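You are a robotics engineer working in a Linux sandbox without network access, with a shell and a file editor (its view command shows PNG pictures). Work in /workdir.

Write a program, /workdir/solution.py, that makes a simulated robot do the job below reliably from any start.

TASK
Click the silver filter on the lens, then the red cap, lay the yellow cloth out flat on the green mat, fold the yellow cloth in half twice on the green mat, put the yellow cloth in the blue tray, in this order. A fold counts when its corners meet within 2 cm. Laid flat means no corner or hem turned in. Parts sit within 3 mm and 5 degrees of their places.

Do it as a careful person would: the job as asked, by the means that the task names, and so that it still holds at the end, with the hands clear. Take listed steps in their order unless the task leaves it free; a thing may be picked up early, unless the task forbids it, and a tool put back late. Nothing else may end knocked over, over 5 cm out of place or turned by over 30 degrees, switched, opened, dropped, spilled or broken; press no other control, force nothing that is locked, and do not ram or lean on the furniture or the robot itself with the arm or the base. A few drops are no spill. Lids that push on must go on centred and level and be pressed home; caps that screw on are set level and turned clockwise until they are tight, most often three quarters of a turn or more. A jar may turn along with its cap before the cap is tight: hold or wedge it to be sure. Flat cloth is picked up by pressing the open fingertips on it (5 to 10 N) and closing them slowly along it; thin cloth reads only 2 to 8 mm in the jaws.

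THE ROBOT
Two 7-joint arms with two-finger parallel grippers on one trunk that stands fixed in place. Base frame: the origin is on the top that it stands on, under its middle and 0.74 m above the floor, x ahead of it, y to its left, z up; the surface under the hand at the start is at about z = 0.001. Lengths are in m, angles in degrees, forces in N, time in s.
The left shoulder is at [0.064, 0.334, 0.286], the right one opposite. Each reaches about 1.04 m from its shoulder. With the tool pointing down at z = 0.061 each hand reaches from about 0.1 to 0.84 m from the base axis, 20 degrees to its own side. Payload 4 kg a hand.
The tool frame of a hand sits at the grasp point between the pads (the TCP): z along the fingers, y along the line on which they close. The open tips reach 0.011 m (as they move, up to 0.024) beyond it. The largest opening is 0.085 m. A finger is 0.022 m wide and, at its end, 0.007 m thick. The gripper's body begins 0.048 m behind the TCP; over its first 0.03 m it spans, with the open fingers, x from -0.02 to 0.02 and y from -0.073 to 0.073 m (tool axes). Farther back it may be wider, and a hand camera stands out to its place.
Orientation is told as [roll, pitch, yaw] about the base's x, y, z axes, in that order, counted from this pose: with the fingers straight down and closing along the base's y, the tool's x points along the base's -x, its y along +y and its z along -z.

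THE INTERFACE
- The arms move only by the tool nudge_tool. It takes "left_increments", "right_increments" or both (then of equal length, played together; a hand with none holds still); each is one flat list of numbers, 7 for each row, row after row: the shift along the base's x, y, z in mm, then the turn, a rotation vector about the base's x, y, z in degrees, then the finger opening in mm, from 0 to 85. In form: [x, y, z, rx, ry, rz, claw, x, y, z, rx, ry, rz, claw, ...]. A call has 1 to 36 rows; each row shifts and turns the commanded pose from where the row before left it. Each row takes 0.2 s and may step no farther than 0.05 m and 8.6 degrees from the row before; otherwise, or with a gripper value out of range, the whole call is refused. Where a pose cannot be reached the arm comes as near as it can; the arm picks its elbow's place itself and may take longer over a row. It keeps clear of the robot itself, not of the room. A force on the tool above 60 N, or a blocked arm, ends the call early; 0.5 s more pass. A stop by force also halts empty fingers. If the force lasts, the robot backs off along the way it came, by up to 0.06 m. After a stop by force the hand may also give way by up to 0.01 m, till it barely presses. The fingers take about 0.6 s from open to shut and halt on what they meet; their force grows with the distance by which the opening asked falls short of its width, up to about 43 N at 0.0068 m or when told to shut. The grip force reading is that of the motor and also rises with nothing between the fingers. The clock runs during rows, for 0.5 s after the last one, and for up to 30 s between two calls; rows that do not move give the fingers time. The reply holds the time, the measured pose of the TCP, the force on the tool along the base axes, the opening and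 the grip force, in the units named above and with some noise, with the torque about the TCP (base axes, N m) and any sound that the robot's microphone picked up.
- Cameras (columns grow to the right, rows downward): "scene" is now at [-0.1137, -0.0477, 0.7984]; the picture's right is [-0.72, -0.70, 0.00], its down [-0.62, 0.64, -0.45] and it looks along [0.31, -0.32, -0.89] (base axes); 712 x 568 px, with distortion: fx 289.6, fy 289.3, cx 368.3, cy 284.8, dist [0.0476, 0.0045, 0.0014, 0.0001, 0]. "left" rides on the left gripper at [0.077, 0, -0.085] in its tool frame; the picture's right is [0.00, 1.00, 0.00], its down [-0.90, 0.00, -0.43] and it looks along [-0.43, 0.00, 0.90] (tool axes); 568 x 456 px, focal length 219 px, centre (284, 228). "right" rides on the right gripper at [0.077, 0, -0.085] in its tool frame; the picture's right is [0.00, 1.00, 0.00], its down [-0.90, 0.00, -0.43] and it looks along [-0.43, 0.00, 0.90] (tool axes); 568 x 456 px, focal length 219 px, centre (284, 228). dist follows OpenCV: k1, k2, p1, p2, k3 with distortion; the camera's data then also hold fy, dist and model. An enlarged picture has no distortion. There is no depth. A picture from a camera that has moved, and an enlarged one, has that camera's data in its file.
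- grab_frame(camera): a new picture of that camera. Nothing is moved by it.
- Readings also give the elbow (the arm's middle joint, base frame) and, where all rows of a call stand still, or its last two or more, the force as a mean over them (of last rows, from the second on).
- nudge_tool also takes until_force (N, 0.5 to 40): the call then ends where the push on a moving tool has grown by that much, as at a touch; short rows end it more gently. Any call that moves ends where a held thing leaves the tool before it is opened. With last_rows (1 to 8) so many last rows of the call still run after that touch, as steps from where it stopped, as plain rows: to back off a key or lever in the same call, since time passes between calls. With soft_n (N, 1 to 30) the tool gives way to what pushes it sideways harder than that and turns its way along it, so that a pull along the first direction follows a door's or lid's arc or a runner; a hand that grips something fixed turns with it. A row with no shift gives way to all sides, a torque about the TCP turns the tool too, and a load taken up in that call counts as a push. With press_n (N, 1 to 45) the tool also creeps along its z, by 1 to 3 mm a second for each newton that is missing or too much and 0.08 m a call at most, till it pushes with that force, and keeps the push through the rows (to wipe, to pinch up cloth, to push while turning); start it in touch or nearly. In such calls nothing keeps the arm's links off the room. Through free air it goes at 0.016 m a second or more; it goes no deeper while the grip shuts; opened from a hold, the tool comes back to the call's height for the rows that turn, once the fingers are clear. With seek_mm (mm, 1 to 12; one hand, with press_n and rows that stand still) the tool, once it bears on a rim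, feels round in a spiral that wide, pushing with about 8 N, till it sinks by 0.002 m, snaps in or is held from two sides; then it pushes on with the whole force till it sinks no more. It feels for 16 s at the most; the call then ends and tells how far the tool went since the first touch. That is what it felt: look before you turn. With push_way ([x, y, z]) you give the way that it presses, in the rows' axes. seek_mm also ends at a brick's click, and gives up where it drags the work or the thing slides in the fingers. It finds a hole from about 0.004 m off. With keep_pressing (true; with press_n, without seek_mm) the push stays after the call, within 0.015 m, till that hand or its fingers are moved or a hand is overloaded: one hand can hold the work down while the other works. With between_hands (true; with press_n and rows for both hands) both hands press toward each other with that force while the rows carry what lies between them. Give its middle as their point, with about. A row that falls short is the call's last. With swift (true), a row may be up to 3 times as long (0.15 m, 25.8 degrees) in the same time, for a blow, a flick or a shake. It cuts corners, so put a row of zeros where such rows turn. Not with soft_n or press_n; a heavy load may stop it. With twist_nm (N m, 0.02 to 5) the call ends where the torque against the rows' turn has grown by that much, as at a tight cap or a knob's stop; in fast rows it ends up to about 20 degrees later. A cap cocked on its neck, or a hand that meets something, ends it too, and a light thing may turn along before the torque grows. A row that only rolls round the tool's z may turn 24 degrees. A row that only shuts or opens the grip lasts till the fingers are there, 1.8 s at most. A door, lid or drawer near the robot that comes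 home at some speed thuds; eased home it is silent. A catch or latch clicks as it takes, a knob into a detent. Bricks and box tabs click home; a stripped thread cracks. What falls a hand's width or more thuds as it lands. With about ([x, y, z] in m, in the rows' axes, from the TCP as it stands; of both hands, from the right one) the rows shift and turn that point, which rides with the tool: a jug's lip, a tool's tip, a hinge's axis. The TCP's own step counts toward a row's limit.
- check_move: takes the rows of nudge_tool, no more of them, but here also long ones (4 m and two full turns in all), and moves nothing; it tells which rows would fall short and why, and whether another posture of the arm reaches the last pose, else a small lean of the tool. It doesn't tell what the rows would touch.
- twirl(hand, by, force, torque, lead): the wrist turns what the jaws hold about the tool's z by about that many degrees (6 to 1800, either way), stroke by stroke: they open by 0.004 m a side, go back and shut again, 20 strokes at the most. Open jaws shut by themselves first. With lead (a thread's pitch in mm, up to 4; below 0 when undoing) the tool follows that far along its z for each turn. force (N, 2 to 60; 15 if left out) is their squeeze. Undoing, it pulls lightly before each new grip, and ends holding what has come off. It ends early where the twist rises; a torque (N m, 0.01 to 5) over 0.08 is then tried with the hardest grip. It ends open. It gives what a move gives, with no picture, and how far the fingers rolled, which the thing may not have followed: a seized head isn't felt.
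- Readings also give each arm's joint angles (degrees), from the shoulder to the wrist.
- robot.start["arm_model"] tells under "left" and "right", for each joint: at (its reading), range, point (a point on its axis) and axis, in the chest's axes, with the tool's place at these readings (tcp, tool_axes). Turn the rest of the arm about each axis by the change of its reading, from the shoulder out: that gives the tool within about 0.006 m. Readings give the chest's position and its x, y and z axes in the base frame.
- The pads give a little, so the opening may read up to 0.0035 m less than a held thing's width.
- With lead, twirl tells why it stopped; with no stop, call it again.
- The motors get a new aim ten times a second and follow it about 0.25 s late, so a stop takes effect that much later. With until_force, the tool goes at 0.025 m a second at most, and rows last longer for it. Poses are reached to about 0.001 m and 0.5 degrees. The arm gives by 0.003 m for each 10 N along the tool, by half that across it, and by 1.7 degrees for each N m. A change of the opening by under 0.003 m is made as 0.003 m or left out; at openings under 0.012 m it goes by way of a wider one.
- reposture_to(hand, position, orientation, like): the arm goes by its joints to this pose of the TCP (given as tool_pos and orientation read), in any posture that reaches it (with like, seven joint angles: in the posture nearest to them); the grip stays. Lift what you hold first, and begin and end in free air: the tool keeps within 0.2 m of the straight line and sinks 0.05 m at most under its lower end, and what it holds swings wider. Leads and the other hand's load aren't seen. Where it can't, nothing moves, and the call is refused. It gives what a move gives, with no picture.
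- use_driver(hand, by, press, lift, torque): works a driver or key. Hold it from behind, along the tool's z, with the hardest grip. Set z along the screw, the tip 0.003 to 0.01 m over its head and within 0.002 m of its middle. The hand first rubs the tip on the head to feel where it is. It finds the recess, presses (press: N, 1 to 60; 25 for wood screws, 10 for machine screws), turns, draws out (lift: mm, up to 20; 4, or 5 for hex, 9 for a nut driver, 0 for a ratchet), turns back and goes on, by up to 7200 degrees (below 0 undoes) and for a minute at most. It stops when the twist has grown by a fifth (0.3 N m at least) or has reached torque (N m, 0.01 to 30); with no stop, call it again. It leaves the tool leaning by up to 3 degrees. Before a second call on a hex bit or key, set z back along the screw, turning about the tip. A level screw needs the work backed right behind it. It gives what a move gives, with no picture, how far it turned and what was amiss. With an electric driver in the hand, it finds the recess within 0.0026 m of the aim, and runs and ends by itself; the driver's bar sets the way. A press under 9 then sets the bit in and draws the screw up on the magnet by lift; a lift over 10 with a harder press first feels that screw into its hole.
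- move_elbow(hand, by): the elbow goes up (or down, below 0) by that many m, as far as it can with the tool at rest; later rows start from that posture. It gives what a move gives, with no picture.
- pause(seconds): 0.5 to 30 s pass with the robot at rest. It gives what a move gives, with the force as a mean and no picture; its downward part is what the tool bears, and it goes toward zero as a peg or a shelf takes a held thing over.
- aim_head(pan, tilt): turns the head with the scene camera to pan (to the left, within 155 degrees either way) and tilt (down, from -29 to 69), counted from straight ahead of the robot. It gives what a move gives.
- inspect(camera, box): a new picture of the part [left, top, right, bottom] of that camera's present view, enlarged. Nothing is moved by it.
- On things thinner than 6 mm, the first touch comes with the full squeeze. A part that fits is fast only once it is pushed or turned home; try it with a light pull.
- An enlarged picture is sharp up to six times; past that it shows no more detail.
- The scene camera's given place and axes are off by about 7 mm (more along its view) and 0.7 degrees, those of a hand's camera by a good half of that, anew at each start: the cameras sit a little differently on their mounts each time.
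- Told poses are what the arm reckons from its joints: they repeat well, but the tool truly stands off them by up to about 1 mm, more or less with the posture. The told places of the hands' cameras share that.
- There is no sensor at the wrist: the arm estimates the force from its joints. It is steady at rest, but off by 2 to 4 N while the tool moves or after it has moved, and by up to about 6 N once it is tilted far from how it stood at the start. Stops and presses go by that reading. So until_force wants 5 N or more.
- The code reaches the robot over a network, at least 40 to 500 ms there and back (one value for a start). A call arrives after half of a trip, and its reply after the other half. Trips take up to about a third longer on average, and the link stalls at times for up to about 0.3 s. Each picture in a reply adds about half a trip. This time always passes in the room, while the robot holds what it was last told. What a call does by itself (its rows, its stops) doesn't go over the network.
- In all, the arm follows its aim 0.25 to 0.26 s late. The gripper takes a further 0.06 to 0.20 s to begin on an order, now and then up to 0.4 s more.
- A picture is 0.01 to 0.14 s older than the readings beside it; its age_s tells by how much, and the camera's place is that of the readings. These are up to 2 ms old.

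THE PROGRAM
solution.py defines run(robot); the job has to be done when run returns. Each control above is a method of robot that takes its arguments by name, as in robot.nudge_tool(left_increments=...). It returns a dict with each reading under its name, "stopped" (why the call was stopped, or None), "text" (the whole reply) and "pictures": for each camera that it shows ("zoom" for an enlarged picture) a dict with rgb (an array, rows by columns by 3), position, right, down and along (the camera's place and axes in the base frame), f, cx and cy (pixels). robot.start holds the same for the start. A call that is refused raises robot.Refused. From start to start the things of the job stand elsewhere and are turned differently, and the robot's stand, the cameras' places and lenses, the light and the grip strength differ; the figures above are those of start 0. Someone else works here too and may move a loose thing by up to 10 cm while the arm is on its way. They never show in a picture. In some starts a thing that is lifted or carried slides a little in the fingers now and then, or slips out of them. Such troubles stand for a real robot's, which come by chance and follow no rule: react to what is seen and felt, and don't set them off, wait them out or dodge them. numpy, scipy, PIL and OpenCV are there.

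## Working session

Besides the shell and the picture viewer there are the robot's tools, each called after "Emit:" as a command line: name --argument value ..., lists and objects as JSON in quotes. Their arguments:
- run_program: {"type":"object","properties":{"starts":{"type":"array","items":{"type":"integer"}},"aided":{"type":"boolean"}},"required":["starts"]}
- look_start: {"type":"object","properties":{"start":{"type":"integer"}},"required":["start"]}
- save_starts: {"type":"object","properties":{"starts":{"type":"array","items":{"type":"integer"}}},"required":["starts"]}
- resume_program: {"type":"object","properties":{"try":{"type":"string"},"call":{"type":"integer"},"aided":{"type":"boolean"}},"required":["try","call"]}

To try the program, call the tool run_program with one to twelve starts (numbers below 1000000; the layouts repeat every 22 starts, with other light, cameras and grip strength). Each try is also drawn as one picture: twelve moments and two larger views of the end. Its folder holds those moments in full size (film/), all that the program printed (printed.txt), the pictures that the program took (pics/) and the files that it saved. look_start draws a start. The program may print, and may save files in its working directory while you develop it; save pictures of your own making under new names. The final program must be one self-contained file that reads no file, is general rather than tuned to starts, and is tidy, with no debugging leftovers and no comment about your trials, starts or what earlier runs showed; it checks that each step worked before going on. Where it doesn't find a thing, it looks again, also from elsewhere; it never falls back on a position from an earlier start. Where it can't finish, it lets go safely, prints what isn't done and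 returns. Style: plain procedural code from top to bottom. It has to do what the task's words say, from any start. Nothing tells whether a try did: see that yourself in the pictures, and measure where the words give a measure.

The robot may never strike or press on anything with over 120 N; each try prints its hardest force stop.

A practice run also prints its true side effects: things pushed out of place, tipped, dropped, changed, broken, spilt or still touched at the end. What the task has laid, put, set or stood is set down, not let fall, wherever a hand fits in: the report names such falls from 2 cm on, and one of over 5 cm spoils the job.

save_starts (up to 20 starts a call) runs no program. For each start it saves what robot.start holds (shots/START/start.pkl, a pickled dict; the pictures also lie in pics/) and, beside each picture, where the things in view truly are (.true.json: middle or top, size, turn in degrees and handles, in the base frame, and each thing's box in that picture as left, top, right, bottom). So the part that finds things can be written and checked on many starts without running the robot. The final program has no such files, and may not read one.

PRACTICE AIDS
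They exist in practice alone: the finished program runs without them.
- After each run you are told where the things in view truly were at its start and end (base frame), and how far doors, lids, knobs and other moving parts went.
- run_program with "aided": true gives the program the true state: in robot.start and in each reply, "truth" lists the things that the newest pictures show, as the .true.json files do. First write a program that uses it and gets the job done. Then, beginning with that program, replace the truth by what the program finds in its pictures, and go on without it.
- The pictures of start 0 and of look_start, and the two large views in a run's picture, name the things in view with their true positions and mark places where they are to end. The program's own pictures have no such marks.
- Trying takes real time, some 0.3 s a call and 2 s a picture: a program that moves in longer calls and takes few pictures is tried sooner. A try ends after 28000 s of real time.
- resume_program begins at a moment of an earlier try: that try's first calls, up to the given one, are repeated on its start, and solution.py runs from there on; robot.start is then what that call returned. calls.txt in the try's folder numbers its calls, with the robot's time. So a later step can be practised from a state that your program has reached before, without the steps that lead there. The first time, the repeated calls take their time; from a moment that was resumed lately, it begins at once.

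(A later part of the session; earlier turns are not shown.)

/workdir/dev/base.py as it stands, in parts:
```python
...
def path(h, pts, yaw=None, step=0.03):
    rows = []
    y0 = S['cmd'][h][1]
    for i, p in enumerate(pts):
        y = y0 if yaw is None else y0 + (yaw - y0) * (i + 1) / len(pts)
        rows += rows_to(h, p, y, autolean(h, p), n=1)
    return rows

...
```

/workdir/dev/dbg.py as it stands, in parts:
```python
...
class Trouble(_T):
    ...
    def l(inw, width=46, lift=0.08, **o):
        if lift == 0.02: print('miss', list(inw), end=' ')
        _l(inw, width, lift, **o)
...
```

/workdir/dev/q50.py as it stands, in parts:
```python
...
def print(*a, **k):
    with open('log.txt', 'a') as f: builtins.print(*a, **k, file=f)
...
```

View /workdir/my/m.png

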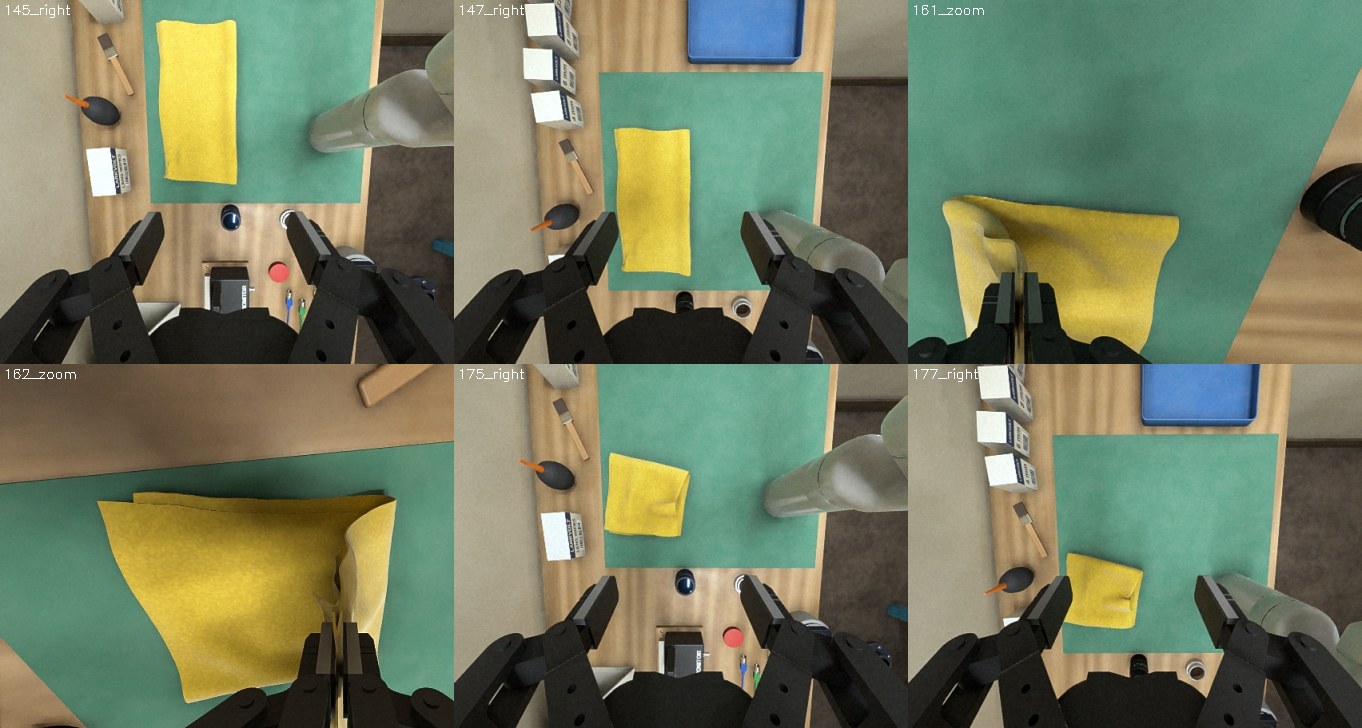

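```bash
cd /workdir && sed -n '/^def run/,$p' dev/q48.py | cut -c1-250; for r in 12[0-9] 13[0-9] 14[01]; do for d in runs/${r}_start11; do [ -d $d ] && [ $(ls -d runs/$(basename $d | cut -d_ -f1)_* | wc -l) = 1 ] && { echo "== $d"; cat $d/printed.txt | cut -c1-200 | tail -7; }; done; done 2>/dev/null | tail -100
```

```text
def run(r):
    global ORIGIN, WAY
    begin(r); restore_any(); order_corners()
    P = dict(bite=74, open=79, stop=26, up=14, press=10, out=13, over=22, back=16, z=8, rel=30, pat=None, dj=0, film=0); P.update(OPTS); print(OPTS)
    C = np.array(truth(robot.grab_frame(camera='scene'))['own_corners'])[IDX]
    R0 = {h: where(h) for h in HANDS}; poses = {}
    for h in HANDS:
        p = R0[h].copy(); p[:3] += 0.07 * tool_axes(p)[:, 2]; p[2] = 0.002
        way = unit(squared(90, p[3] + 90)); poses[h] = shifted(p, way * (46 - P['bite']) / 1000)
    poses['left'][0] += P['out'] / 1000
    origin = (poses['left'] + poses['right'])[:2] / 2 + way * P['bite'] / 1000; ORIGIN, WAY = origin, way
    ways = {h: [w for w in jaw_way(shifted(poses[h], z=0.004), -way, P['open'], 2) if w[6] > P['stop'] - 3] for h in HANDS}
    move({h: [w[0] + [0, 0, z, 0, 0, 0, 0] for z in (0.03, 0.012, 0.006, 0)] for h, w in ways.items()})
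    move({h: w[:1] * 3 + w + w[-1:] for h, w in ways.items()}, press_n=P['press'], push_way=[0, 0, -1])
    shot = lambda: picture('left', where('left')[:3] - [0, 0.01, 0], 3)
    shot(); held('arch'); print('z', round(1000 * where('left')[2], 1), end=' ')
    up = {h: shifted(where(h), z=P['up'] / 1000 + 0.002) for h in HANDS}; w = opening['left']
    if P['film']: move({h: [gripping(p, w)] * 2 for h, p in up.items()}); shot(); held('up')
    move({h: [gripping(p, w)] * 2 + [gripping(p, 12), gripping(p, 0), gripping(p, 0)] for h, p in up.items()})
    shot(); held('pinched'); print()
    d = (P['up'] + P['dj']) / 1000
    carry(follow(origin, way, [(-0.1, 0.04), (-0.15, 0.19), (0.06, 0.265 + d)])); free('J1')
    carry(follow(origin, way, [(-0.015, 0.267 + d), (-0.095, 0.25 + d), (-0.24, 0.16 + d)])); free('J2')
    carry(follow(origin, way, [(-0.225, 0.135), (-0.15, 0.105)])); held('held'); shot()
    C = np.array(truth(robot.grab_frame(camera='scene'))['own_corners'])[IDX]; e = C[:2, :2].mean(0)
    landing = origin + ((e - origin) @ way - P['over'] / 1000) * way + [e[0] - 0.014 - where('left')[0], 0]
    def all4(tag):
        C = np.array(truth(robot.grab_frame(camera='scene'))['own_corners'])[IDX]
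        print('\n', tag, ' '.join('%d,%d,%d' % (1000 * (c[:2] - e) @ way, 1000 * (c[0] - e[0]), 1000 * c[2]) for c in C), end=' '); picture('left', [*e, 0], 3)
    b, z = P['back'] / 1000, P['z'] / 1000
    carry(follow(landing, way, [(-0.06, 0.08), (b, 0.036)])); carry(follow(landing, way, [(b, 0.021), (0.6 * b, 0.013), (0, z)]), 0.005)
    all4('landed'); let_go(dict.fromkeys(HANDS, NO_WAY), P['rel'], lift=0.035); all4('released')
    if P['pat'] is not None:
        guide(follow(landing, way, [(P['pat'] / 1000, z, 6) for z in (0.045, 0.045, 0.045, 0.016, 0.004, 0.004, 0.05)]), 0.006); all4('patted')
    print()
== runs/120_start11
strip:y-346 z5,3(-2,4) pinched 7,13,11 1,22,5 [85, 41] lifted 8,13,10 2,21,4 [85, 31] rolled:y-27 z13,3(65,4) held 10,11,7 3,21,0 [82, 31] 
== runs/121_start11
strip:y-346 z5,3(-2,4)    ! 299.8 ['left hand out of reach, approached as far as the arm can: row 4 (row 4: the arm would meet the other arm; short by 0.015 m and 1.0 degrees)', 'right hand out of rea
   ! 302.2 ['right hand out of reach, approached as far as the arm can: row 1 (row 1: the arm would meet the other arm; short by 0.026 m and 1.0 degrees)']
   ! 306.6 ['the right forearm leant on something, up to 29 N']
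pinched 2,13,14 28,15,0 [44, 31]    ! 310.3 ['the right forearm leant on something, up to 15 N']
lifted 4,14,12 57,-73,-87 [41, 27] rolled:y-25 z11,5(36,-17) held 8,13,11 47,-109,-92 [41, 27] 
== runs/122_start11
strip:y-344 z5,3(-2,4) pinched 8,28,28 1,21,6 [71, 44] lifted 12,27,27 2,20,6 [48, 31] 
 J      100,290:y27 z5,5(-32,2) -200,190:y22 z12,3(60,0) -280,190:y-57 z12,3(59,-3) 
 comb   40,350:y17 z50,15(2,1) -190,180:y7 z3,3(2,8) -280,180:y-89 z3,3(2,9) held 16,24,27 2,20,4 [44, 27] 
== runs/123_start11
strip:y-345 z5,3(-2,4) pinched 4,16,42 17,26,-1 [37, 31] lifted 15,18,39 8,24,-18 [37, 31] 
 J      100,290:y32 z3,1(-1,4) -200,190:y-8 z3,3(6,4) -280,190:y-96 z3,3(6,4) 
 comb   40,350:y19 z40,37(5,-3) -190,180:y15 z4,1(11,3) -280,180:y-75 z4,3(11,2) held 27,16,34 3,25,-16 [37, 31] 
== runs/124_start11
{'press': 22}
bites [33, 32] pinched 17,12,26 16,15,0 [37, 44] hang:y-92 z31,23(7,-11) held 20,21,24 23,-21,-21 [27, 20] 
== runs/125_start11
{'early': 1.2, 'late': 1.2}
bites [33, 32] pinched 4,12,17 2,20,4 [109, 65] hang:y-92 z56,17(-20,-46) held 6,14,14 23,9,-4 [105, 24] 
== runs/126_start11
{'early': 2, 'late': 0, 'mid': 38}
bites [33, 32] pinched 14,18,26 18,17,5 [109, 27] hang:y-110 z41,32(4,-5) held 22,16,18 17,12,-13 [109, 24] 
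== runs/127_start11
{'bite': 56, 'open': 62}
bites [51, 50] pinched 6,27,13 9,23,0 [31, 51] hang:y-98 z53,35(-2,-22) held 7,27,13 7,23,0 [31, 31] 
== runs/128_start11
{'bite': 72, 'open': 78}
bites [67, 66] pinched 10,24,6 8,22,2 [48, 44] hang:y-94 z86,67(1,-21) held 12,22,2 8,21,0 [44, 44] 
== runs/129_start11
{'bite': 56, 'open': 62, 'late': 0, 'mid': 40}
bites [51, 50] pinched 4,28,14 8,22,0 [31, 48] hang:y-95 z49,33(-5,-18) held 8,28,12 5,23,-1 [31, 41] 
== runs/130_start11
{'bite': 46, 'open': 54, 'out': 17}
inset [14, 12] bites [39, 39] pinched 2,8,15 0,5,0 [41, 31] hang:y-90 z51,36(0,-10) held 5,6,14 0,5,0 [41, 31] 
== runs/131_start11
{'bite': 56, 'open': 62, 'out': 23}
inset [9, 7] bites [49, 49] pinched 3,-7,42 0,0,-1 [31, 37] hang:y-98 z51,34(-2,-18) held 16,-12,37 0,0,-1 [31, 31] 
== runs/132_start11
{'bite': 44, 'open': 66, 'out': 14, 'pre': 16}
inset [16, 14] bites [37, 37] pinched 5,10,24 3,11,0 [44, 85] hang:y-103 z42,9(-23,-76) held 12,8,22 11,-44,-90 [41, 71] 
== runs/133_start11
{'bite': 46, 'open': 54, 'out': 14, 'early': 0, 'late': 0}
inset [17, 15] bites [39, 39] pinched 3,4,32 3,10,-1 [48, 88] hang:y-96 z40,24(-4,-26) held 14,2,28 4,3,-12 [48, 75] 
== runs/134_start11
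w 19,9,29 16,11,3 [381, 384] [3.1, 2.2, 10.0] [0.38, 0.42, -0.15] [  2.1 175.3   3.3  -2.6]
w 15,9,27 14,8,0 [309, 313] [4.3, 1.8, 9.6] [0.32, 0.4, -0.1] [  2.7 175.4   2.9  -3.1]
w 12,8,24 10,5,0 [241, 235] [2.8, 1.5, 9.9] [0.17, 0.36, -0.08] [  3.  174.8   2.5  -3.6]
w 6,9,14 8,2,0 [163, 180] [2.3, -0.8, 9.7] [0.21, 0.34, -0.06] [  3.5 175.3   2.8  -4.2]
w 3,9,14 3,1,0 [99, 105] [2.2, -0.3, 10.1] [0.25, 0.41, -0.08] [  3.7 175.1   2.5  -5.6]
w 1,8,14 1,0,0 [37, 37] [1.1, 2.6, 10.6] [0.16, 0.56, -0.1] [  3.6 175.1   2.7  -5.1]
pinched 1,8,14 1,0,0 [37, 37] hang:y-98 z65,38(2,-27) held 5,7,13 0,0,0 [31, 37] 
== runs/135_start11
{'bite': 74, 'open': 79, 'out': 15}
inset [18, 16] bites [67, 67] pinched 1,5,5 1,4,0 [37, 44] hang:y-99 z81,69(-2,-16) held 3,4,4 1,3,0 [37, 44] 
== runs/136_start11
w 12,15,12 15,11,1 [408, 411] [-1.1, 0.9, 10.0] [0.1, 0.4, -0.14] [  1.8 174.8   2.8  -2.5]
w 15,14,13 16,9,0 [320, 316] [-0.3, 0.0, 11.1] [0.23, 0.41, -0.14] [  2.9 175.3   2.9  -3.2]
w 12,16,19 12,9,0 [245, 235] [1.8, -0.1, 10.1] [0.12, 0.42, -0.1] [  3.6 175.4   3.   -3.2]
w 9,15,21 11,8,-2 [177, 173] [2.3, 0.4, 10.5] [0.1, 0.46, -0.05] [  4.1 175.    2.8  -4.1]
w 4,15,22 7,6,0 [119, 116] [2.6, 1.8, 10.8] [0.05, 0.43, -0.12] [  3.9 174.8   2.7  -5.5]
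w 0,12,18 8,7,-2 [92, 41] [1.0, 0.3, 9.8] [-0.06, 0.48, -0.03] [  5.2 175.2   2.3  -5.9]
pinched 0,12,18 8,7,-2 [92, 41] hang:y-75 z63,20(26,-18) held 7,13,21 15,4,-10 [82, 31] 
== runs/137_start11
left hand would fall short: row 13, 14, 15, 16 (row 13: the arm would meet the other arm; short by 0.005 m and 0.0 degrees; no clear posture reaches the last pose from here; it does with the tool turn
right hand would fall short: row 11, 13, 15 (row 11: joint 4 at its end (1 is at the shoulder); short by 0.005 m and 0.0 degrees; no clear posture reaches the last pose from here; it does with the too
right hand would fall short: row 9 (row 9: the arm would meet the other arm; short by 0.003 m and 0.0 degrees; no clear posture reaches the last pose from here; it does with the tool turned by [15.0, 
inset [18, 16] bites [67, 67] pinched 2,5,7 1,-1,0 [82, 44] 60,265:y-1 z5,3(-4,3) -235,160:y-38 z5,3(13,-2) 
 landed -6,1,5 6,-1,3 -55,-17,20 -53,-10,26 
 released -6,1,3 7,-1,3 -23,-6,6 -8,-6,10 
 patted -6,1,3 6,-1,3 -17,-5,7 -15,-10,6 
== runs/138_start11
{'bite': 74, 'open': 79, 'out': 15, 'slide': 0.6, 'lay': [[(-130, 200), (-60, 290), (0, 315)], [(-5, 265), (-85, 225), (-220, 150)]], 'over': 58, 'z': 35, 'rel': 70, 'pat': 30}
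inset [18, 16] bites [67, 67] pinched 2,1,8 1,0,0 [41, 44] 0,315:y-20 z34,18(2,-8) -220,150:y-8 z6,3(23,-3) 
 landed -11,1,6 12,-1,3 -55,-13,33 -54,-9,42 
 released -11,1,3 12,-1,3 -42,-19,6 -26,-5,7 
 patted -11,1,3 13,-1,3 -45,-20,6 -15,-3,6 
== runs/140_start11
{'film': 1, 'pat': 0}
arch 10,8,14 10,6,0 [248, 235] z 3.3    ! 296.0 ['stopped in row 2 (right hand): the held thing left the tool; the commanded pose is now the measured one']
up 11,8,15 10,5,0 [241, 228] pinched 1,6,16 4,4,-8 [68, 37] 
J1:y6 z5,3(3,-1) J2:y-41 z9,3(-18,6) held 4,7,13 3,4,-11 [68, 31] 
 landed -12,4,3 6,-3,3 -7,0,7 -18,1,27 
 released -12,5,4 11,-2,3 18,5,4 -2,9,21 
 patted -11,5,6 11,-2,3 20,2,3 -3,10,22 
== runs/141_start11
5.8 [[0.301, -0.257, 0.002, 355, -3, 0], [0.404, -0.255, 0.002, 271, 1, -30]]
pinched 31,4,14 19,13,-4 [68, 41] 
J1:y-39 z6,3(4,-2) [0.397, -0.147, 0.277, 271, -8, -2] [0.295, -0.153, 0.282, 361, 12, 1]
J2:y-91 z3,3(-8,-3) held 27,7,18 19,14,-4 [41, 41] 
 landed -3,-1,4 10,-2,3 -10,-12,14 -2,-20,37 [0.455, -0.335, 0.016, 269, -7, -18] [0.353, -0.337, 0.016, 358, 8, -7]
 released -3,-1,3 10,0,3 -7,8,6 1,3,17 
 patted -3,-1,3 9,-1,3 -6,12,2 0,9,6 
```

```bash
cd /workdir && ls -d runs/1[2-4]* | cut -d_ -f1 | uniq -c | awk '$1>1' ; for r in 139 142; do for d in runs/${r}_start*; do echo -n "${d#*start}: "; grep -E '  S (grip|held|landed|released|patted)' $d/log.txt | sed 's/  S //; s/Tf [-0-9,]* Bf [-0-9,]* //' | head -5 | paste -sd'|' | sed 's/.*S grip/grip/; s/.*\] *grip/grip/' | cut -c1-220; done; done
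```

```text
     12 runs/139
     12 runs/142
     12 runs/143
44: grip T 6,20,21 B 4,1,5 f -6,-10,5|landed Bh -105,-119,10 Th -38,13,28|released Bh -104,-120,5 Th 8,6,3|patted Bh -105,-120,5 Th 14,4,3
45: grip T 1,8,7 B 1,0,5 f 0,-3,6|landed Bh -42,-11,18 Th -43,-1,21|released Bh -17,-7,6 Th -17,2,7|patted Bh -26,-10,7 Th -24,-3,8
46: grip T 7,23,8 B 3,4,8 f -10,-14,4|landed Bh -113,-214,13 Th -42,7,23|released Bh -115,-215,9 Th -21,9,4|patted Bh -115,-216,8 Th -21,10,3
48: grip T 2,3,12 B 1,-3,13 f 3,-5,6|landed Bh -42,-13,27 Th -42,-5,26|released Bh -11,-8,7 Th -6,-3,6|patted Bh -10,-19,6 Th -10,-8,7
50: grip T 1,22,9 B 1,10,4 f -2,-8,7|landed Bh -43,0,16 Th -44,11,22|released Bh -38,-6,7 Th -23,2,5|patted Bh -42,-6,6 Th -24,3,5
52: grip T 1,21,15 B 3,0,6 f -3,-9,5|landed Bh -85,-147,9 Th -44,11,27|released Bh -87,-147,8 Th -15,9,3|patted Bh -87,-147,9 Th -25,11,8
55: grip T 6,14,25 B 2,11,11 f -2,-5,4|landed Bh -41,0,19 Th -35,5,36|released Bh -18,4,5 Th -5,10,16|patted Bh -18,4,5 Th 3,12,3
56: grip T 18,-25,7 B 2,10,2 f 8,-1,6|landed Bh -32,-8,8 Th -27,-38,19|released Bh -26,-1,7 Th -8,-27,6|patted Bh -26,-5,7 Th -5,-34,6
59: grip T 1,14,9 B 0,2,2 f -10,-9,3|landed Bh -45,-8,13 Th -44,4,22|released Bh -36,-10,7 Th -18,6,13|patted Bh -46,-12,6 Th -27,1,6
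61: 
64: 
65: 
110: grip T 28,3,13 B 26,2,7|patted Bh 0,-18,5 Th -2,-14,5
111: grip T 27,1,12 B 15,0,11|patted Bh -15,-27,6 Th 1,-25,6
112: grip T 25,7,4 B 36,-2,8|patted Bh 6,-19,7 Th 1,-7,4
113: grip T 26,2,9 B 24,1,4|patted Bh -18,-29,6 Th -2,-23,6
114: grip T 29,2,7 B 24,0,3|patted Bh -6,-32,6 Th -4,-4,12
115: grip T 15,16,10 B 22,10,15|patted Bh -1,-20,8 Th 1,-15,6
117: grip T 40,-3,10 B 17,15,3|patted Bh 12,-11,9 Th 27,-38,20
121: grip T 23,3,18 B 20,1,7|patted Bh -23,-26,6 Th -6,-5,6
122: grip T 29,12,17 B 24,8,3|patted Bh -1,-21,6 Th 0,-19,6
124: grip T 29,6,19 B 18,0,15|patted Bh -9,-25,13 Th 2,-27,6
127: grip T 27,3,8 B 22,5,3|patted Bh -13,-9,7 Th 1,-3,9
131: 
```

```bash
cd /workdir && python3 - <<'E'
import glob,cv2,numpy as np,os
rows=[]
ims=[]
for st in (132,133,138,140,143,144,149,152):
    fs=sorted(glob.glob(f'runs/143_start{st}/pics/*zoom.png'))
    for f in fs[-2:]:
        v=cv2.resize(cv2.imread(f),(398,319),interpolation=cv2.INTER_AREA); cv2.putText(v,str(st)+':'+os.path.basename(f)[:-9],(3,14),0,0.45,(255,255,255)); ims.append(v)
cv2.imwrite('my/m.png',np.vstack([np.hstack(ims[i:i+4]) for i in range(0,16,4)]))
E
```

```text
(no output)
```

View /workdir/my/m.png

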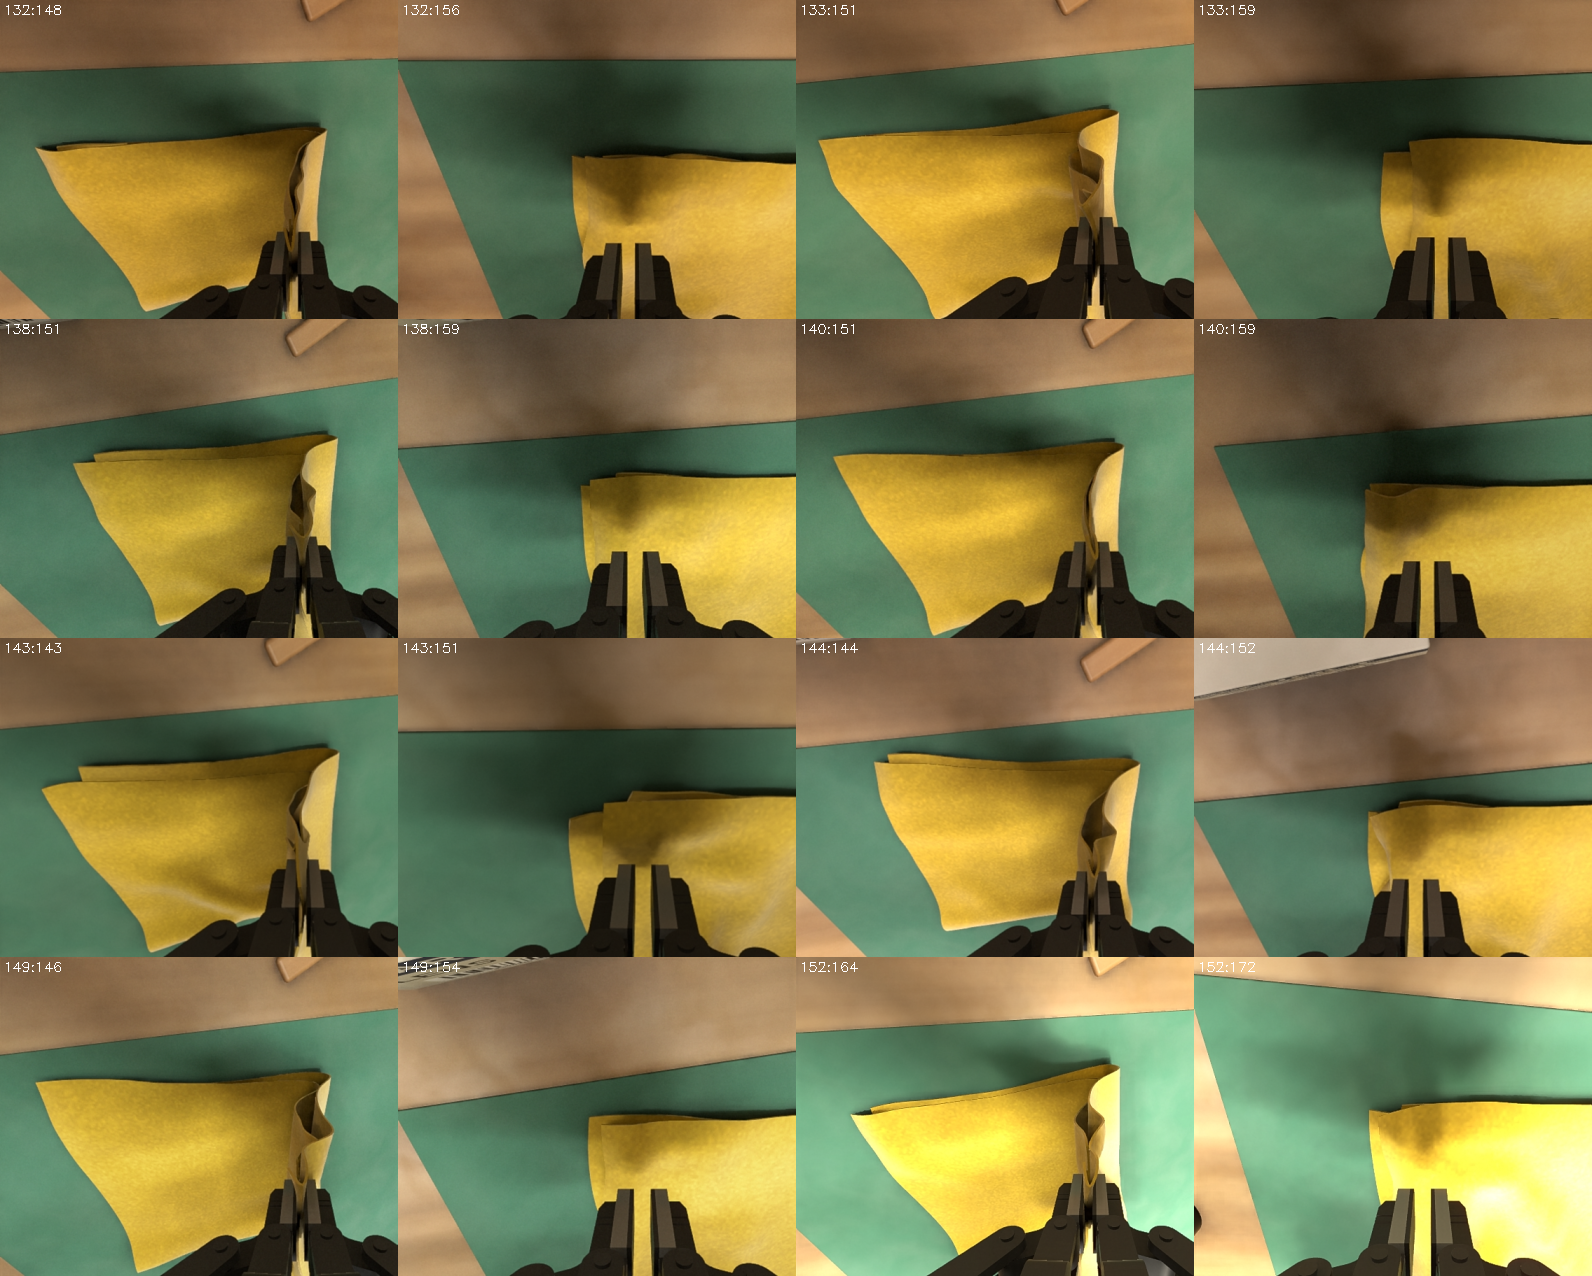

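```bash
cd /workdir && for r in 143 139; do for d in runs/${r}_start*; do echo -n "${d#*start}: "; grep -A1 'S strip' $d/log.txt | head -2 | paste -sd' ' | sed 's/.*S strip//' | tr -d '\n'; grep -E 'S patted' $d/log.txt | head -1 | sed 's/.*Bh/ Bh/' | tr -d '\n'; echo; done; done; python3 dev/lg.py 143 | sed 's/{S [^}]*}//g; s/{ *fold[^}]*}//g' | cut -c1-420
```

```text
132:  f 14,2,3 h 20,5,6 [53, 64] Bh -17,-18,6 Th 2,6,7
133:  f -1,-6,5 h 3,-1,9    ! 299.5 ['left hand out of reach, approached as far as the arm can: row 4 (row 4: the arm would meet the other arm; short by 0.004 m and 0.0 degrees)'] Bh -15,-6,6 Th -7,7,5
134:  f -1,-2,5 h 3,-7,9 [64, 87] Bh -113,-65,5 Th 8,-6,4
135:  f 4,-11,5 h 20,24,13 [36, 75] Bh -4,-8,6 Th 8,8,8
136:  f 7,7,3 h 3,-1,5    ! 430.5 ['left hand out of reach, approached as far as the arm can: row 4 (row 4: the arm would meet the other arm; short by 0.01 m and 1.0 degrees)'] Bh -16,-7,4 Th 9,11,6
138:  f 7,0,8 h 5,3,4 [35, 32] Bh 3,-8,6 Th 5,0,5
140:  f 4,-2,5 h -1,2,13 [46, 63] Bh -2,-7,7 Th 8,3,20
143:  f 5,-3,7 h 3,-3,5 [44, 59] Bh -13,-1,7 Th -1,0,4
144:  f 1,2,5 h 4,2,6 [96, 36] Bh 5,-17,5 Th 9,-5,7
147: 
149:  f 1,-8,5 h 2,1,12 [65, 65] Bh -3,-4,7 Th -1,-1,7
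152:  f 7,0,6 h 4,-2,8 [39, 60] Bh -1,-21,6 Th 4,-3,6
44:  f -8,-11,5 h -9,5,9 [32, 112] Bh -105,-120,5 Th 14,4,3
45:  f 1,-3,5 h 3,0,7 [64, 45] Bh -26,-10,7 Th -24,-3,8
46:  f -10,-14,4 h -9,8,3 [101, 101] Bh -115,-216,8 Th -21,10,3
48:  f 3,-5,6 h 4,-7,4 [80, 44] Bh -10,-19,6 Th -10,-8,7
50:  f -2,-8,6 h -5,5,4 [77, 44] Bh -42,-6,6 Th -24,3,5
52:  f -6,-9,5 h -10,12,7 [84, 95] Bh -87,-147,9 Th -25,11,8
55:  f -2,-5,4 h 3,-3,6 [67, 88] Bh -18,4,5 Th 3,12,3
56:  f 5,-3,7 h 5,-30,3 [80, 32] Bh -26,-5,7 Th -5,-34,6
59:  f -11,-9,3 h -8,12,3 [48, 41] Bh -46,-12,6 Th -27,1,6
61: 
64: 
65: 
132| {0.057} #24:0.43 Dff #49:0.92 L #74:1.01 Dhh 2 2 !{9 (left ): held thing left tool} !{1 (left ): held thing left tool} #104:0.51<20/21> FSstripf14,2,3h20,5,6 {[53, 64]}     0 1    #142:0.26<35/35> I {413 lies_in_tray True} end<32/32>
133| {0.057} #24:0.43 Dff #52:0.97 L #77:0.98 Dhh 1 1 #106:0.51<7/7> FSstripf-1,-6,5h3,-1,9 !{left  out of reach, approached as far as arm can: row 4 (row 4: arm would meet other arm} {[36, 31]}     0 1    #144:0.26<20/20> I {429 lies_in_tray True} end<26/30>
134| {0.046} #24:0.44 Dffmr #55:0.96 L #79:0.99 Dhh 0 1 #108:0.52<8/9> FSstripf-1,-2,5h3,-7,9 {[64, 87]}     1 33    #146:0.28<138/138> I {424 lies_in_tray True} end<139/140>
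135| {0.057} #26:0.44 Dff #51:0.96 L #76:1.02 Dhh 0 1 #105:0.51<32/33> FSstripf4,-11,5h20,24,13 {[36, 75]}     2 1    #143:0.26<21/21> Dhh :0.30<255/255> {LIMIT} end<255/255>
136| {0.057} #24:0.43 DffmrmrmrTROUBLE142thefingersdidnotcatchthecloth[([0.193,- #51:0.43 Dhf #80:0.96 L #106:1.01 Dhh 1 1 #135:0.50<10/10> FSstripf7,7,3h3,-1,5 !{left  out of reach, approached as far as arm can: row 4 (row 4: arm would meet other arm} !{left  out of reach, approached as far as arm can: row 3 (row 3: arm would meet other arm} {[31, 73]}     41 99 48 99 2 99    :0.27<48/48> {LIMIT} end<48/48>
138| {0.046} #24:0.43 Dff #53:0.87 L #79:1.01 Dhh 1 2 #108:0.51<7/7> FSstripf7,0,8h5,3,4 {[35, 32]}     1 15    #146:0.26<19/20> I {416 lies_in_tray True} end<19/19>
140| {0.057} #24:0.43 Dffmr #53:0.92 L #78:0.99 Dhh 2 0 #107:0.51<5/10> FSstripf4,-2,5h-1,2,13 {[46, 63]}     2 1    #145:0.27<16/22> I {446 lies_in_tray True} end<15/21>
143| {0.046} #24:0.44 Dff #49:1.00 L #73:0.99 Dhh 0 1 #102:0.52<6/7> FSstripf5,-3,7h3,-3,5 {[44, 59]}     0 27   !{6 (right ): held thing left tool}  #140:0.27<28/28> I {408 lies_in_tray True} end<35/35>
144| {0.046} #24:0.43 Dff #49:0.93 L #73:1.01 Dhh 2 0 #102:0.52<5/5> FSstripf1,2,5h4,2,6 {[96, 36]}     0 13    #140:0.26<23/23> I {393 lies_in_tray True} end<19/19>
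147| {0.046} #24:0.43 Dff !{3 (right ): held thing left tool} {TROUBLE 100 the cloth has slipped from the fingers } #42:0.42 Dffmr !{3 (right ): held thing left tool} {TROUBLE 161 the cloth has slipped from the fingers } #64:0.42 Dhf #89:0.69 Dffmr #122:0.85 L :1.00 {LIMIT} end<>
149| {0.057} #24:0.43 Dff #49:0.97 L #74:0.98 Dhh 2 0 #103:0.51<8/9> FSstripf1,-8,5h2,1,12 {[65, 65]}     1 1    #141:0.26<11/11> I {398 lies_in_tray True} end<12/12>
152| {0.057} #24:0.43 Dff #49:0.76 LTROUBLE165theclothhasbeenmoved[([0.435,-0.453,0.071,100,0,0],0.0484,0.1),([0.352,-0.181,0. #63:0.76 L #89:1.01 Dhh 2 1 #119:0.52<7/7> FSstripf7,0,6h4,-2,8 {[39, 60]}     1 1    :0.26<25/25> {LIMIT} end<25/25>
```

```bash
cd /workdir && grep -h -o 'see_cloth[^(]*(a0\.[23][0-9]*,\[[0-9,]*\]' runs/14[23]_start*/log.txt runs/139_start*/log.txt | sed 's/.*(a//' | tr '\n' ' '; echo; grep -c 'lies_in_tray False' runs/1[1-4]*_start*/log.txt 2>/dev/null | grep -v ':0'; grep -h -c 'lies_in_tray True' runs/1[1-4]*_start*/log.txt | grep -c 1; tail -12 runs/142_start115/log.txt | cut -c1-220; ls runs/142_start115/pics | grep png | tail -22 | tr '\n' ' '
```

```text
0.266,[184,189,167,153] 0.264,[180,178,170,179] 0.291,[193,193,155,180] 0.266,[184,185,180,163] 0.257,[185,178,181,157] 0.263,[186,173,177,161] 0.384,[75,379,104,335] 0.258,[185,104,204,167] 0.223,[162,149,176,122] 0.342,[71,392,103,314] 0.266,[183,181,167,177] 0.257,[181,192,170,151] 0.259,[187,171,179,161] 0.293,[198,169,194,164] 0.266,[181,180,168,177] 0.267,[186,181,177,161] 0.284,[186,170,193,160] 0.267,[178,184,185,144] 0.306,[170,269,118,178] 0.276,[199,170,205,142] 0.261,[188,180,173,155] 0.278,[185,174,184,183] 0.270,[188,191,169,156] 0.264,[185,176,178,158] 0.269,[185,177,178,170] 0.264,[186,181,176,158] 0.286,[202,151,202,158] 0.253,[185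,174,177,154] 0.351,[241,180,260,118] 0.327,[121,377,81,335] 0.319,[18,359,82,392] 0.264,[186,173,179,154] 0.265,[184,173,178,155] 0.249,[198,191,169,127] 0.256,[185,173,185,142] 0.265,[186,185,169,153] 0.261,[188,166,169,173] 0.347,[180,241,154,326] 0.331,[210,293,93,297] 0.317,[15,305,192,350] 0.314,[15,304,191,351] 
runs/139_start44/log.txt:1
runs/139_start45/log.txt:1
runs/139_start56/log.txt:1
runs/142_start115/log.txt:1
47
  S hem -5 [-1, 1]
  S patted Tf 5,-2,4 Bf 6,-1,6 Bh -1,-20,8 Th 1,-15,6
  367 see_cloth #143 (a0.263,[186,173,177,161],(0.26,[[466,-282,6],[465,-283,4],[452,-287,6],[447,-290,8]]))
    into_tray [(292,-412,217,-2,-2)]  [44]
  418 lies_in_tray False
  446 see_cloth #172 (a0.095,[167,77,179,35],(0.16,[[151,-899,10],[152,-900,7],[163,-838,7],[109,-858,5]]))
    untwist [(125,-866,138,0,0)] f [40]
  526 see_cloth #195 (a0.178,[110,173,60,214],(0.18,[[287,-489,3],[338,-470,3],[314,-592,39],[284,-627,12]]))
    untwist [(320,-507,62,0,0)] f miss ['right'] [32]
  see_cloth (a0.384,[75,379,104,335],(0.38,[[266,-336,10],[332,-666,16],[284,-520,3],[248,-285,20]]))
LIMIT
  TRUE end [[266,-336,10],[332,-666,16],[284,-520,3],[248,-285,20]] 0.38
169_right.png 172_scene.png 184_right.png 185_scene.png 187_right.png 189_right.png 193_left.png 197_right.png 198_scene.png 201_scene.png 213_scene.png 217_right.png 219_right.png 221_right.png 222_scene.png 225_scene.png 241_scene.png 245_right.png 247_right.png 249_right.png 250_scene.png 251_scene.png 
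```

```bash
cd /workdir && python3 - <<'E'
import glob,cv2,numpy as np,os,re
ims=[]
def add(run,f):
    v=cv2.resize(cv2.imread(f),(398,319),interpolation=cv2.INTER_AREA); cv2.putText(v,run+':'+os.path.basename(f)[:-4],(3,14),0,0.45,(255,255,255)); ims.append(v)
for n in ('169_right','184_right','187_right','189_right'): add('115',f'runs/142_start115/pics/{n}.png')
for st in (44,45,56):
    print(st,[l.strip()[:150] for l in open(f'runs/139_start{st}/log.txt') if 'tray' in l or 'see_cloth' in l][-5:])
    fs=sorted(glob.glob(f'runs/139_start{st}/pics/*right.png')); print([os.path.basename(f)[:3] for f in fs][-12:])
cv2.imwrite('my/m.png',np.hstack(ims))
E
```

```text
44 ['195 see_cloth #74 (a0.996,[348,357,342,345],(0.96,[[114,-549,10],[462,-538,5],[458,-193,3],[114,-205,7]]))', '256 see_cloth #103 (a0.523,[176,345,169,362],(0.51,[[452,-543,3],[440,-550,5],[449,-207,9],[445,-197,3]]))', '404 see_cloth #164 (a0.286,[202,151,202,158],(0.28,[[353,-216,3],[413,-236,7],[397,-222,3],[262,-331,5]]))', 'into_tray [(228,-366,225,-15,-15)]  [64]', '1 lies_in_tray False']
['027', '029', '060', '062', '090', '092', '121', '123', '187', '189', '192', '207']
45 ['191 see_cloth #73 (a0.980,[340,354,345,342],(0.95,[[123,-565,6],[464,-555,5],[459,-210,3],[114,-222,5]]))', '252 see_cloth #102 (a0.516,[173,348,177,361],(0.51,[[449,-560,3],[446,-558,5],[441,-210,7],[441,-214,3]]))', '345 see_cloth #142 (a0.253,[185,174,177,154],(0.25,[[457,-245,7],[459,-259,6],[450,-273,8],[443,-275,7]]))', 'into_tray [(288,-381,219,-5,-4)]  [38]', '1 lies_in_tray False']
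['027', '029', '060', '062', '088', '090', '119', '121', '161', '163', '166', '181']
56 ['229 see_cloth #80 (a1.002,[345,354,344,337],(0.96,[[117,-504,3],[462,-503,5],[458,-156,3],[115,-166,12]]))', '297 see_cloth #109 (a0.528,[173,347,176,361],(0.51,[[446,-510,7],[443,-504,7],[414,-157,3],[444,-165,3]]))', '401 see_cloth #149 (a0.265,[186,185,169,153],(0.26,[[446,-190,3],[455,-220,5],[416,-212,6],[442,-236,7]]))', 'into_tray [(276,-328,216,-7,-5)]  [48]', '1 lies_in_tray False']
['027', '029', '060', '062', '097', '099', '128', '130', '170', '172', '175', '190']
```

View /workdir/my/m.png

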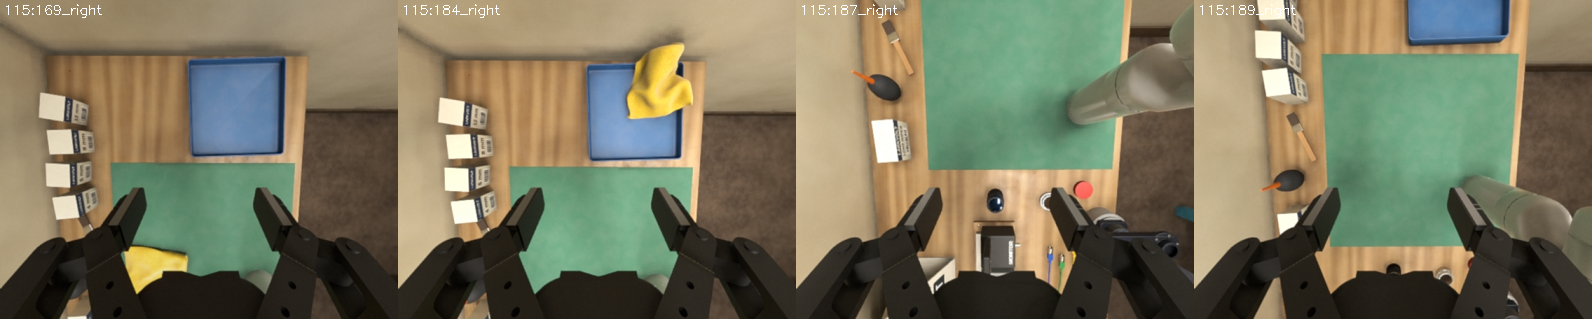

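```bash
cd /workdir && for r in 118 139 142 143; do python3 dev/lg.py $r | sed 's/{S [^}]*}//g; s/{ *fold[^}]*}//g' | grep -oP '^\d+\||Dhh( [0-9]+)*( !\{[^}]*\})* *#?\d*:0\.[45]\d<[0-9/]*>' | paste -sd' ' | sed 's/ \([0-9]*|\)/\n\1/g' | sed 's/held thing left tool/HT/g' | cut -c1-150 | paste -sd' '; done; python3 - <<'E'
import glob,re,ast,numpy as np
for r in (118,139,142,143):
  for d in sorted(glob.glob(f'/workdir/runs/{r}_start*')):
    L=open(d+'/log.txt').read().split('\n'); prev=None
    for i,l in enumerate(L):
        m=re.search(r'see_cloth (#\d+ )?\(a([\d.]+),(\[.*?\]),(.*)\)$',l)
        if m:
            t=ast.literal_eval(m[4]); a=float(m[2])
            if prev and t and 0.47<a<0.56 and prev[0]>0.95:
                C=np.array(t[1]); P=np.array(prev[1][1]); far=np.argsort(P[:,0])[2:]; near=np.argsort(P[:,0])[:2]
                far=sorted(far,key=lambda i:P[i,1]); near=sorted(near,key=lambda i:P[i,1])
                g=[l2 for l2 in L[prev[2]:i] if 'draw_open' in l2]
                print(r,d.split('start')[1],'R',(C[far[0]]-C[near[0]])[:2],'L',(C[far[1]]-C[near[1]])[:2],'span',C[far[1],1]-C[far[0],1],C[near[1],1]-C[near[0],1],'| flat far z',P[far,2],'span',int(np.linalg.norm(P[far[0]]-P[far[1]])),g[0].split(']')[1:] if g else '', re.findall(r'\((\d+),',g[0]) if g else '', P[far,0])
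            prev=(a,t,i) if t else None
E
```

```text
0| 1| 2| 4| 6| 8| 11| 12| 15| 17| 20| 21|
44| 45| 46| 48| 50| 52| 55| 56| 59| 61| 64| 65|
110| Dhh 0 0 #103:0.52<3/7> 111| Dhh 2 0 #102:0.51<9/10> 112| Dhh 2 1 #104:0.53<29/29> 113| Dhh 1 1 #105:0.52<3/7> 114| Dhh 0 2 #136:0.53<8/8> 115| Dhh 1 1 !{1 (left ): HT} #108:0.51<16/16> 117| Dhh 1 2 #103:0.52<20/22> 121| Dhh 2 2 #104:0.51<6/6> 122| Dhh 1 1 #130:0.51<3/6> 124| Dhh 1 1 #106:0.52<5/6> 127| Dhh 2 0 #106:0.52<6/6> 131|
132| Dhh 2 2 !{9 (left ): HT} !{1 (left ): HT} #104:0.51<20/21> 133| Dhh 1 1 #106:0.51<7/7> 134| Dhh 0 1 #108:0.52<8/9> 135| Dhh 0 1 #105:0.51<32/33> 136| Dhh 1 1 #135:0.50<10/10> 138| Dhh 1 2 #108:0.51<7/7> 140| Dhh 2 0 #107:0.51<5/10> 143| Dhh 0 1 #102:0.52<6/7> 144| Dhh 2 0 #102:0.52<5/5> 147| 149| Dhh 2 0 #103:0.51<8/9> 152| Dhh 2 1 #119:0.52<7/7>
118 0 R [-4 10] L [-8  7] span 339 342 | flat far z [3 4] span 356 [' hh [27, 24', ''] ['451', '445'] [479 471]
118 0 R [8 2] L [-13 -17] span 334 353 | flat far z [3 3] span 338 [' hh [20, 24', ''] ['443', '438'] [470 464]
118 1 R [-6 -3] L [-2  0] span 346 343 | flat far z [3 3] span 341 [' hh [27, 31', ''] ['436', '428'] [461 463]
118 11 R [-4  3] L [2 0] span 343 346 | flat far z [6 5] span 345 [' hh [37, 41', ''] ['428', '427'] [462 464]
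118 12 R [2 5] L [7 3] span 345 347 | flat far z [6 4] span 346 [' hh [43, 56', ''] ['424', '425'] [460 462]
118 15 R [-11  -3] L [-1  3] span 349 343 | flat far z [3 4] span 355 [' hh [24, 24', ''] ['442', '433'] [473 462]
118 17 R [-3  3] L [5 2] span 344 345 | flat far z [5 4] span 346 [' hh [28, 72', ''] ['433', '427'] [466 460]
118 2 R [ 3 10] L [-11  -4] span 340 354 | flat far z [ 3 18] span 347 [' hh [24, 24', ''] ['448', '453'] [477 476]
118 20 R [0 4] L [-7  4] span 350 350 | flat far z [7 4] span 343 [' hh [27, 62', ''] ['425', '423'] [460 460]
118 21 R [13  9] L [3 4] span 340 345 | flat far z [3 3] span 339 [' hh [25, 27', ''] ['389', '382'] [413 416]
118 4 R [-3  2] L [ 1 -1] span 345 348 | flat far z [5 3] span 345 [' hh [29, 48', ''] ['429', '424'] [465 459]
118 8 R [7 6] L [6 1] span 341 346 | flat far z [5 5] span 346 [' hh [46, 53', ''] ['427', '426'] [460 462]
139 44 R [-12  -7] L [  4 -10] span 343 346 | flat far z [5 3] span 345 [' hh [60, 24', ''] ['428', '424'] [462 458]
139 45 R [-3  2] L [0 4] span 348 346 | flat far z [5 3] span 345 [' hh [38, 45', ''] ['431', '427'] [464 459]
139 46 R [-15  -9] L [  8 -10] span 342 343 | flat far z [5 4] span 347 [' hh [23, 53', ''] ['428', '426'] [461 460]
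139 48 R [-5  4] L [-7  5] span 346 345 | flat far z [6 5] span 346 [' hh [27, 40', ''] ['429', '427'] [462 460]
139 50 R [-9 -2] L [ 5 -6] span 347 351 | flat far z [6 5] span 344 [' hh [44, 24', ''] ['433', '427'] [469 463]
139 52 R [-10  -5] L [ 11 -12] span 339 346 | flat far z [6 3] span 346 [' hh [30, 46', ''] ['428', '425'] [463 463]
139 55 R [-6 -2] L [-3  4] span 349 343 | flat far z [3 4] span 356 [' hh [27, 25', ''] ['428', '394'] [460 421]
139 56 R [-3  6] L [-30   8] span 347 345 | flat far z [5 3] span 347 [' hh [41, 44', ''] ['427', '427'] [462 458]
139 59 R [-11 -10] L [ 11 -10] span 345 345 | flat far z [4 7] span 347 [' hh [24, 41', ''] ['426', '426'] [461 463]
142 110 R [-3  2] L [3 0] span 344 346 | flat far z [6 6] span 345 [' hh [49, 23', ''] ['425', '427'] [458 464]
142 111 R [-9  2] L [-1  4] span 345 343 | flat far z [6 6] span 344 [' hh [32, 32', ''] ['434', '431'] [467 468]
142 112 R [18 23] L [ 22 -13] span 310 346 | flat far z [6 3] span 348 [' hh [33, 77', ''] ['433', '429'] [465 462]
142 113 R [-3  2] L [3 2] span 343 343 | flat far z [5 6] span 344 [' hh [29, 36', ''] ['429', '424'] [463 462]
142 114 R [0 8] L [8 0] span 345 353 | flat far z [6 6] span 345 [' hh [28, 48', ''] ['430', '427'] [463 463]
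142 115 R [-3  2] L [14 -9] span 334 345 | flat far z [5 7] span 347 [' hh [32, 40', ''] ['428', '424'] [463 459]
142 117 R [-7  5] L [-20   6] span 349 348 | flat far z [4 8] span 347 [' hh [28, 40', ''] ['430', '427'] [463 463]
142 121 R [-1  6] L [-3  0] span 344 350 | flat far z [5 7] span 345 [' hh [38, 24', ''] ['427', '425'] [459 459]
142 122 R [3 1] L [ 1 -1] span 346 348 | flat far z [7 4] span 348 [' hh [23, 40', ''] ['425', '424'] [459 457]
142 124 R [-3  5] L [-5  3] span 347 349 | flat far z [5 4] span 345 [' hh [28, 37', ''] ['428', '426'] [460 457]
142 127 R [2 1] L [-3  6] span 350 345 | flat far z [6 3] span 345 [' hh [53, 23', ''] ['432', '426'] [466 460]
143 132 R [ 3 14] L [ 6 20] span 341 335 | flat far z [3 4] span 341 [' hh [35, 24', ''] ['434', '423'] [460 460]
143 133 R [-7 -1] L [-1  4] span 349 344 | flat far z [5 3] span 345 [' hh [25, 31', ''] ['422', '421'] [458 457]
143 134 R [-3 -1] L [-7  4] span 346 341 | flat far z [3 4] span 347 [' hh [32, 49', ''] ['436', '431'] [463 462]
143 135 R [-11   5] L [26 19] span 346 332 | flat far z [7 7] span 344 [' hh [36, 36', ''] ['427', '427'] [459 463]
143 136 R [8 6] L [-1  4] span 346 348 | flat far z [4 8] span 347 [' hh [104, 23', ''] ['426', '425'] [456 461]
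143 138 R [1 7] L [4 5] span 345 347 | flat far z [8 4] span 344 [' hh [32, 27', ''] ['428', '430'] [461 465]
143 140 R [-2  5] L [ 2 -2] span 345 352 | flat far z [4 6] span 346 [' hh [49, 53', ''] ['426', '423'] [461 461]
143 143 R [-3  6] L [-3  4] span 345 347 | flat far z [5 8] span 345 [' hh [37, 44', ''] ['434', '435'] [466 463]
143 144 R [3 1] L [3 4] span 347 344 | flat far z [6 8] span 344 [' hh [36, 45', ''] ['427', '427'] [460 463]
143 149 R [-8  2] L [2 2] span 346 346 | flat far z [5 3] span 344 [' hh [48, 48', ''] ['427', '426'] [461 462]
143 152 R [1 7] L [-2  5] span 347 349 | flat far z [7 3] span 342 [' hh [31, 23', ''] ['424', '422'] [459 456]
```

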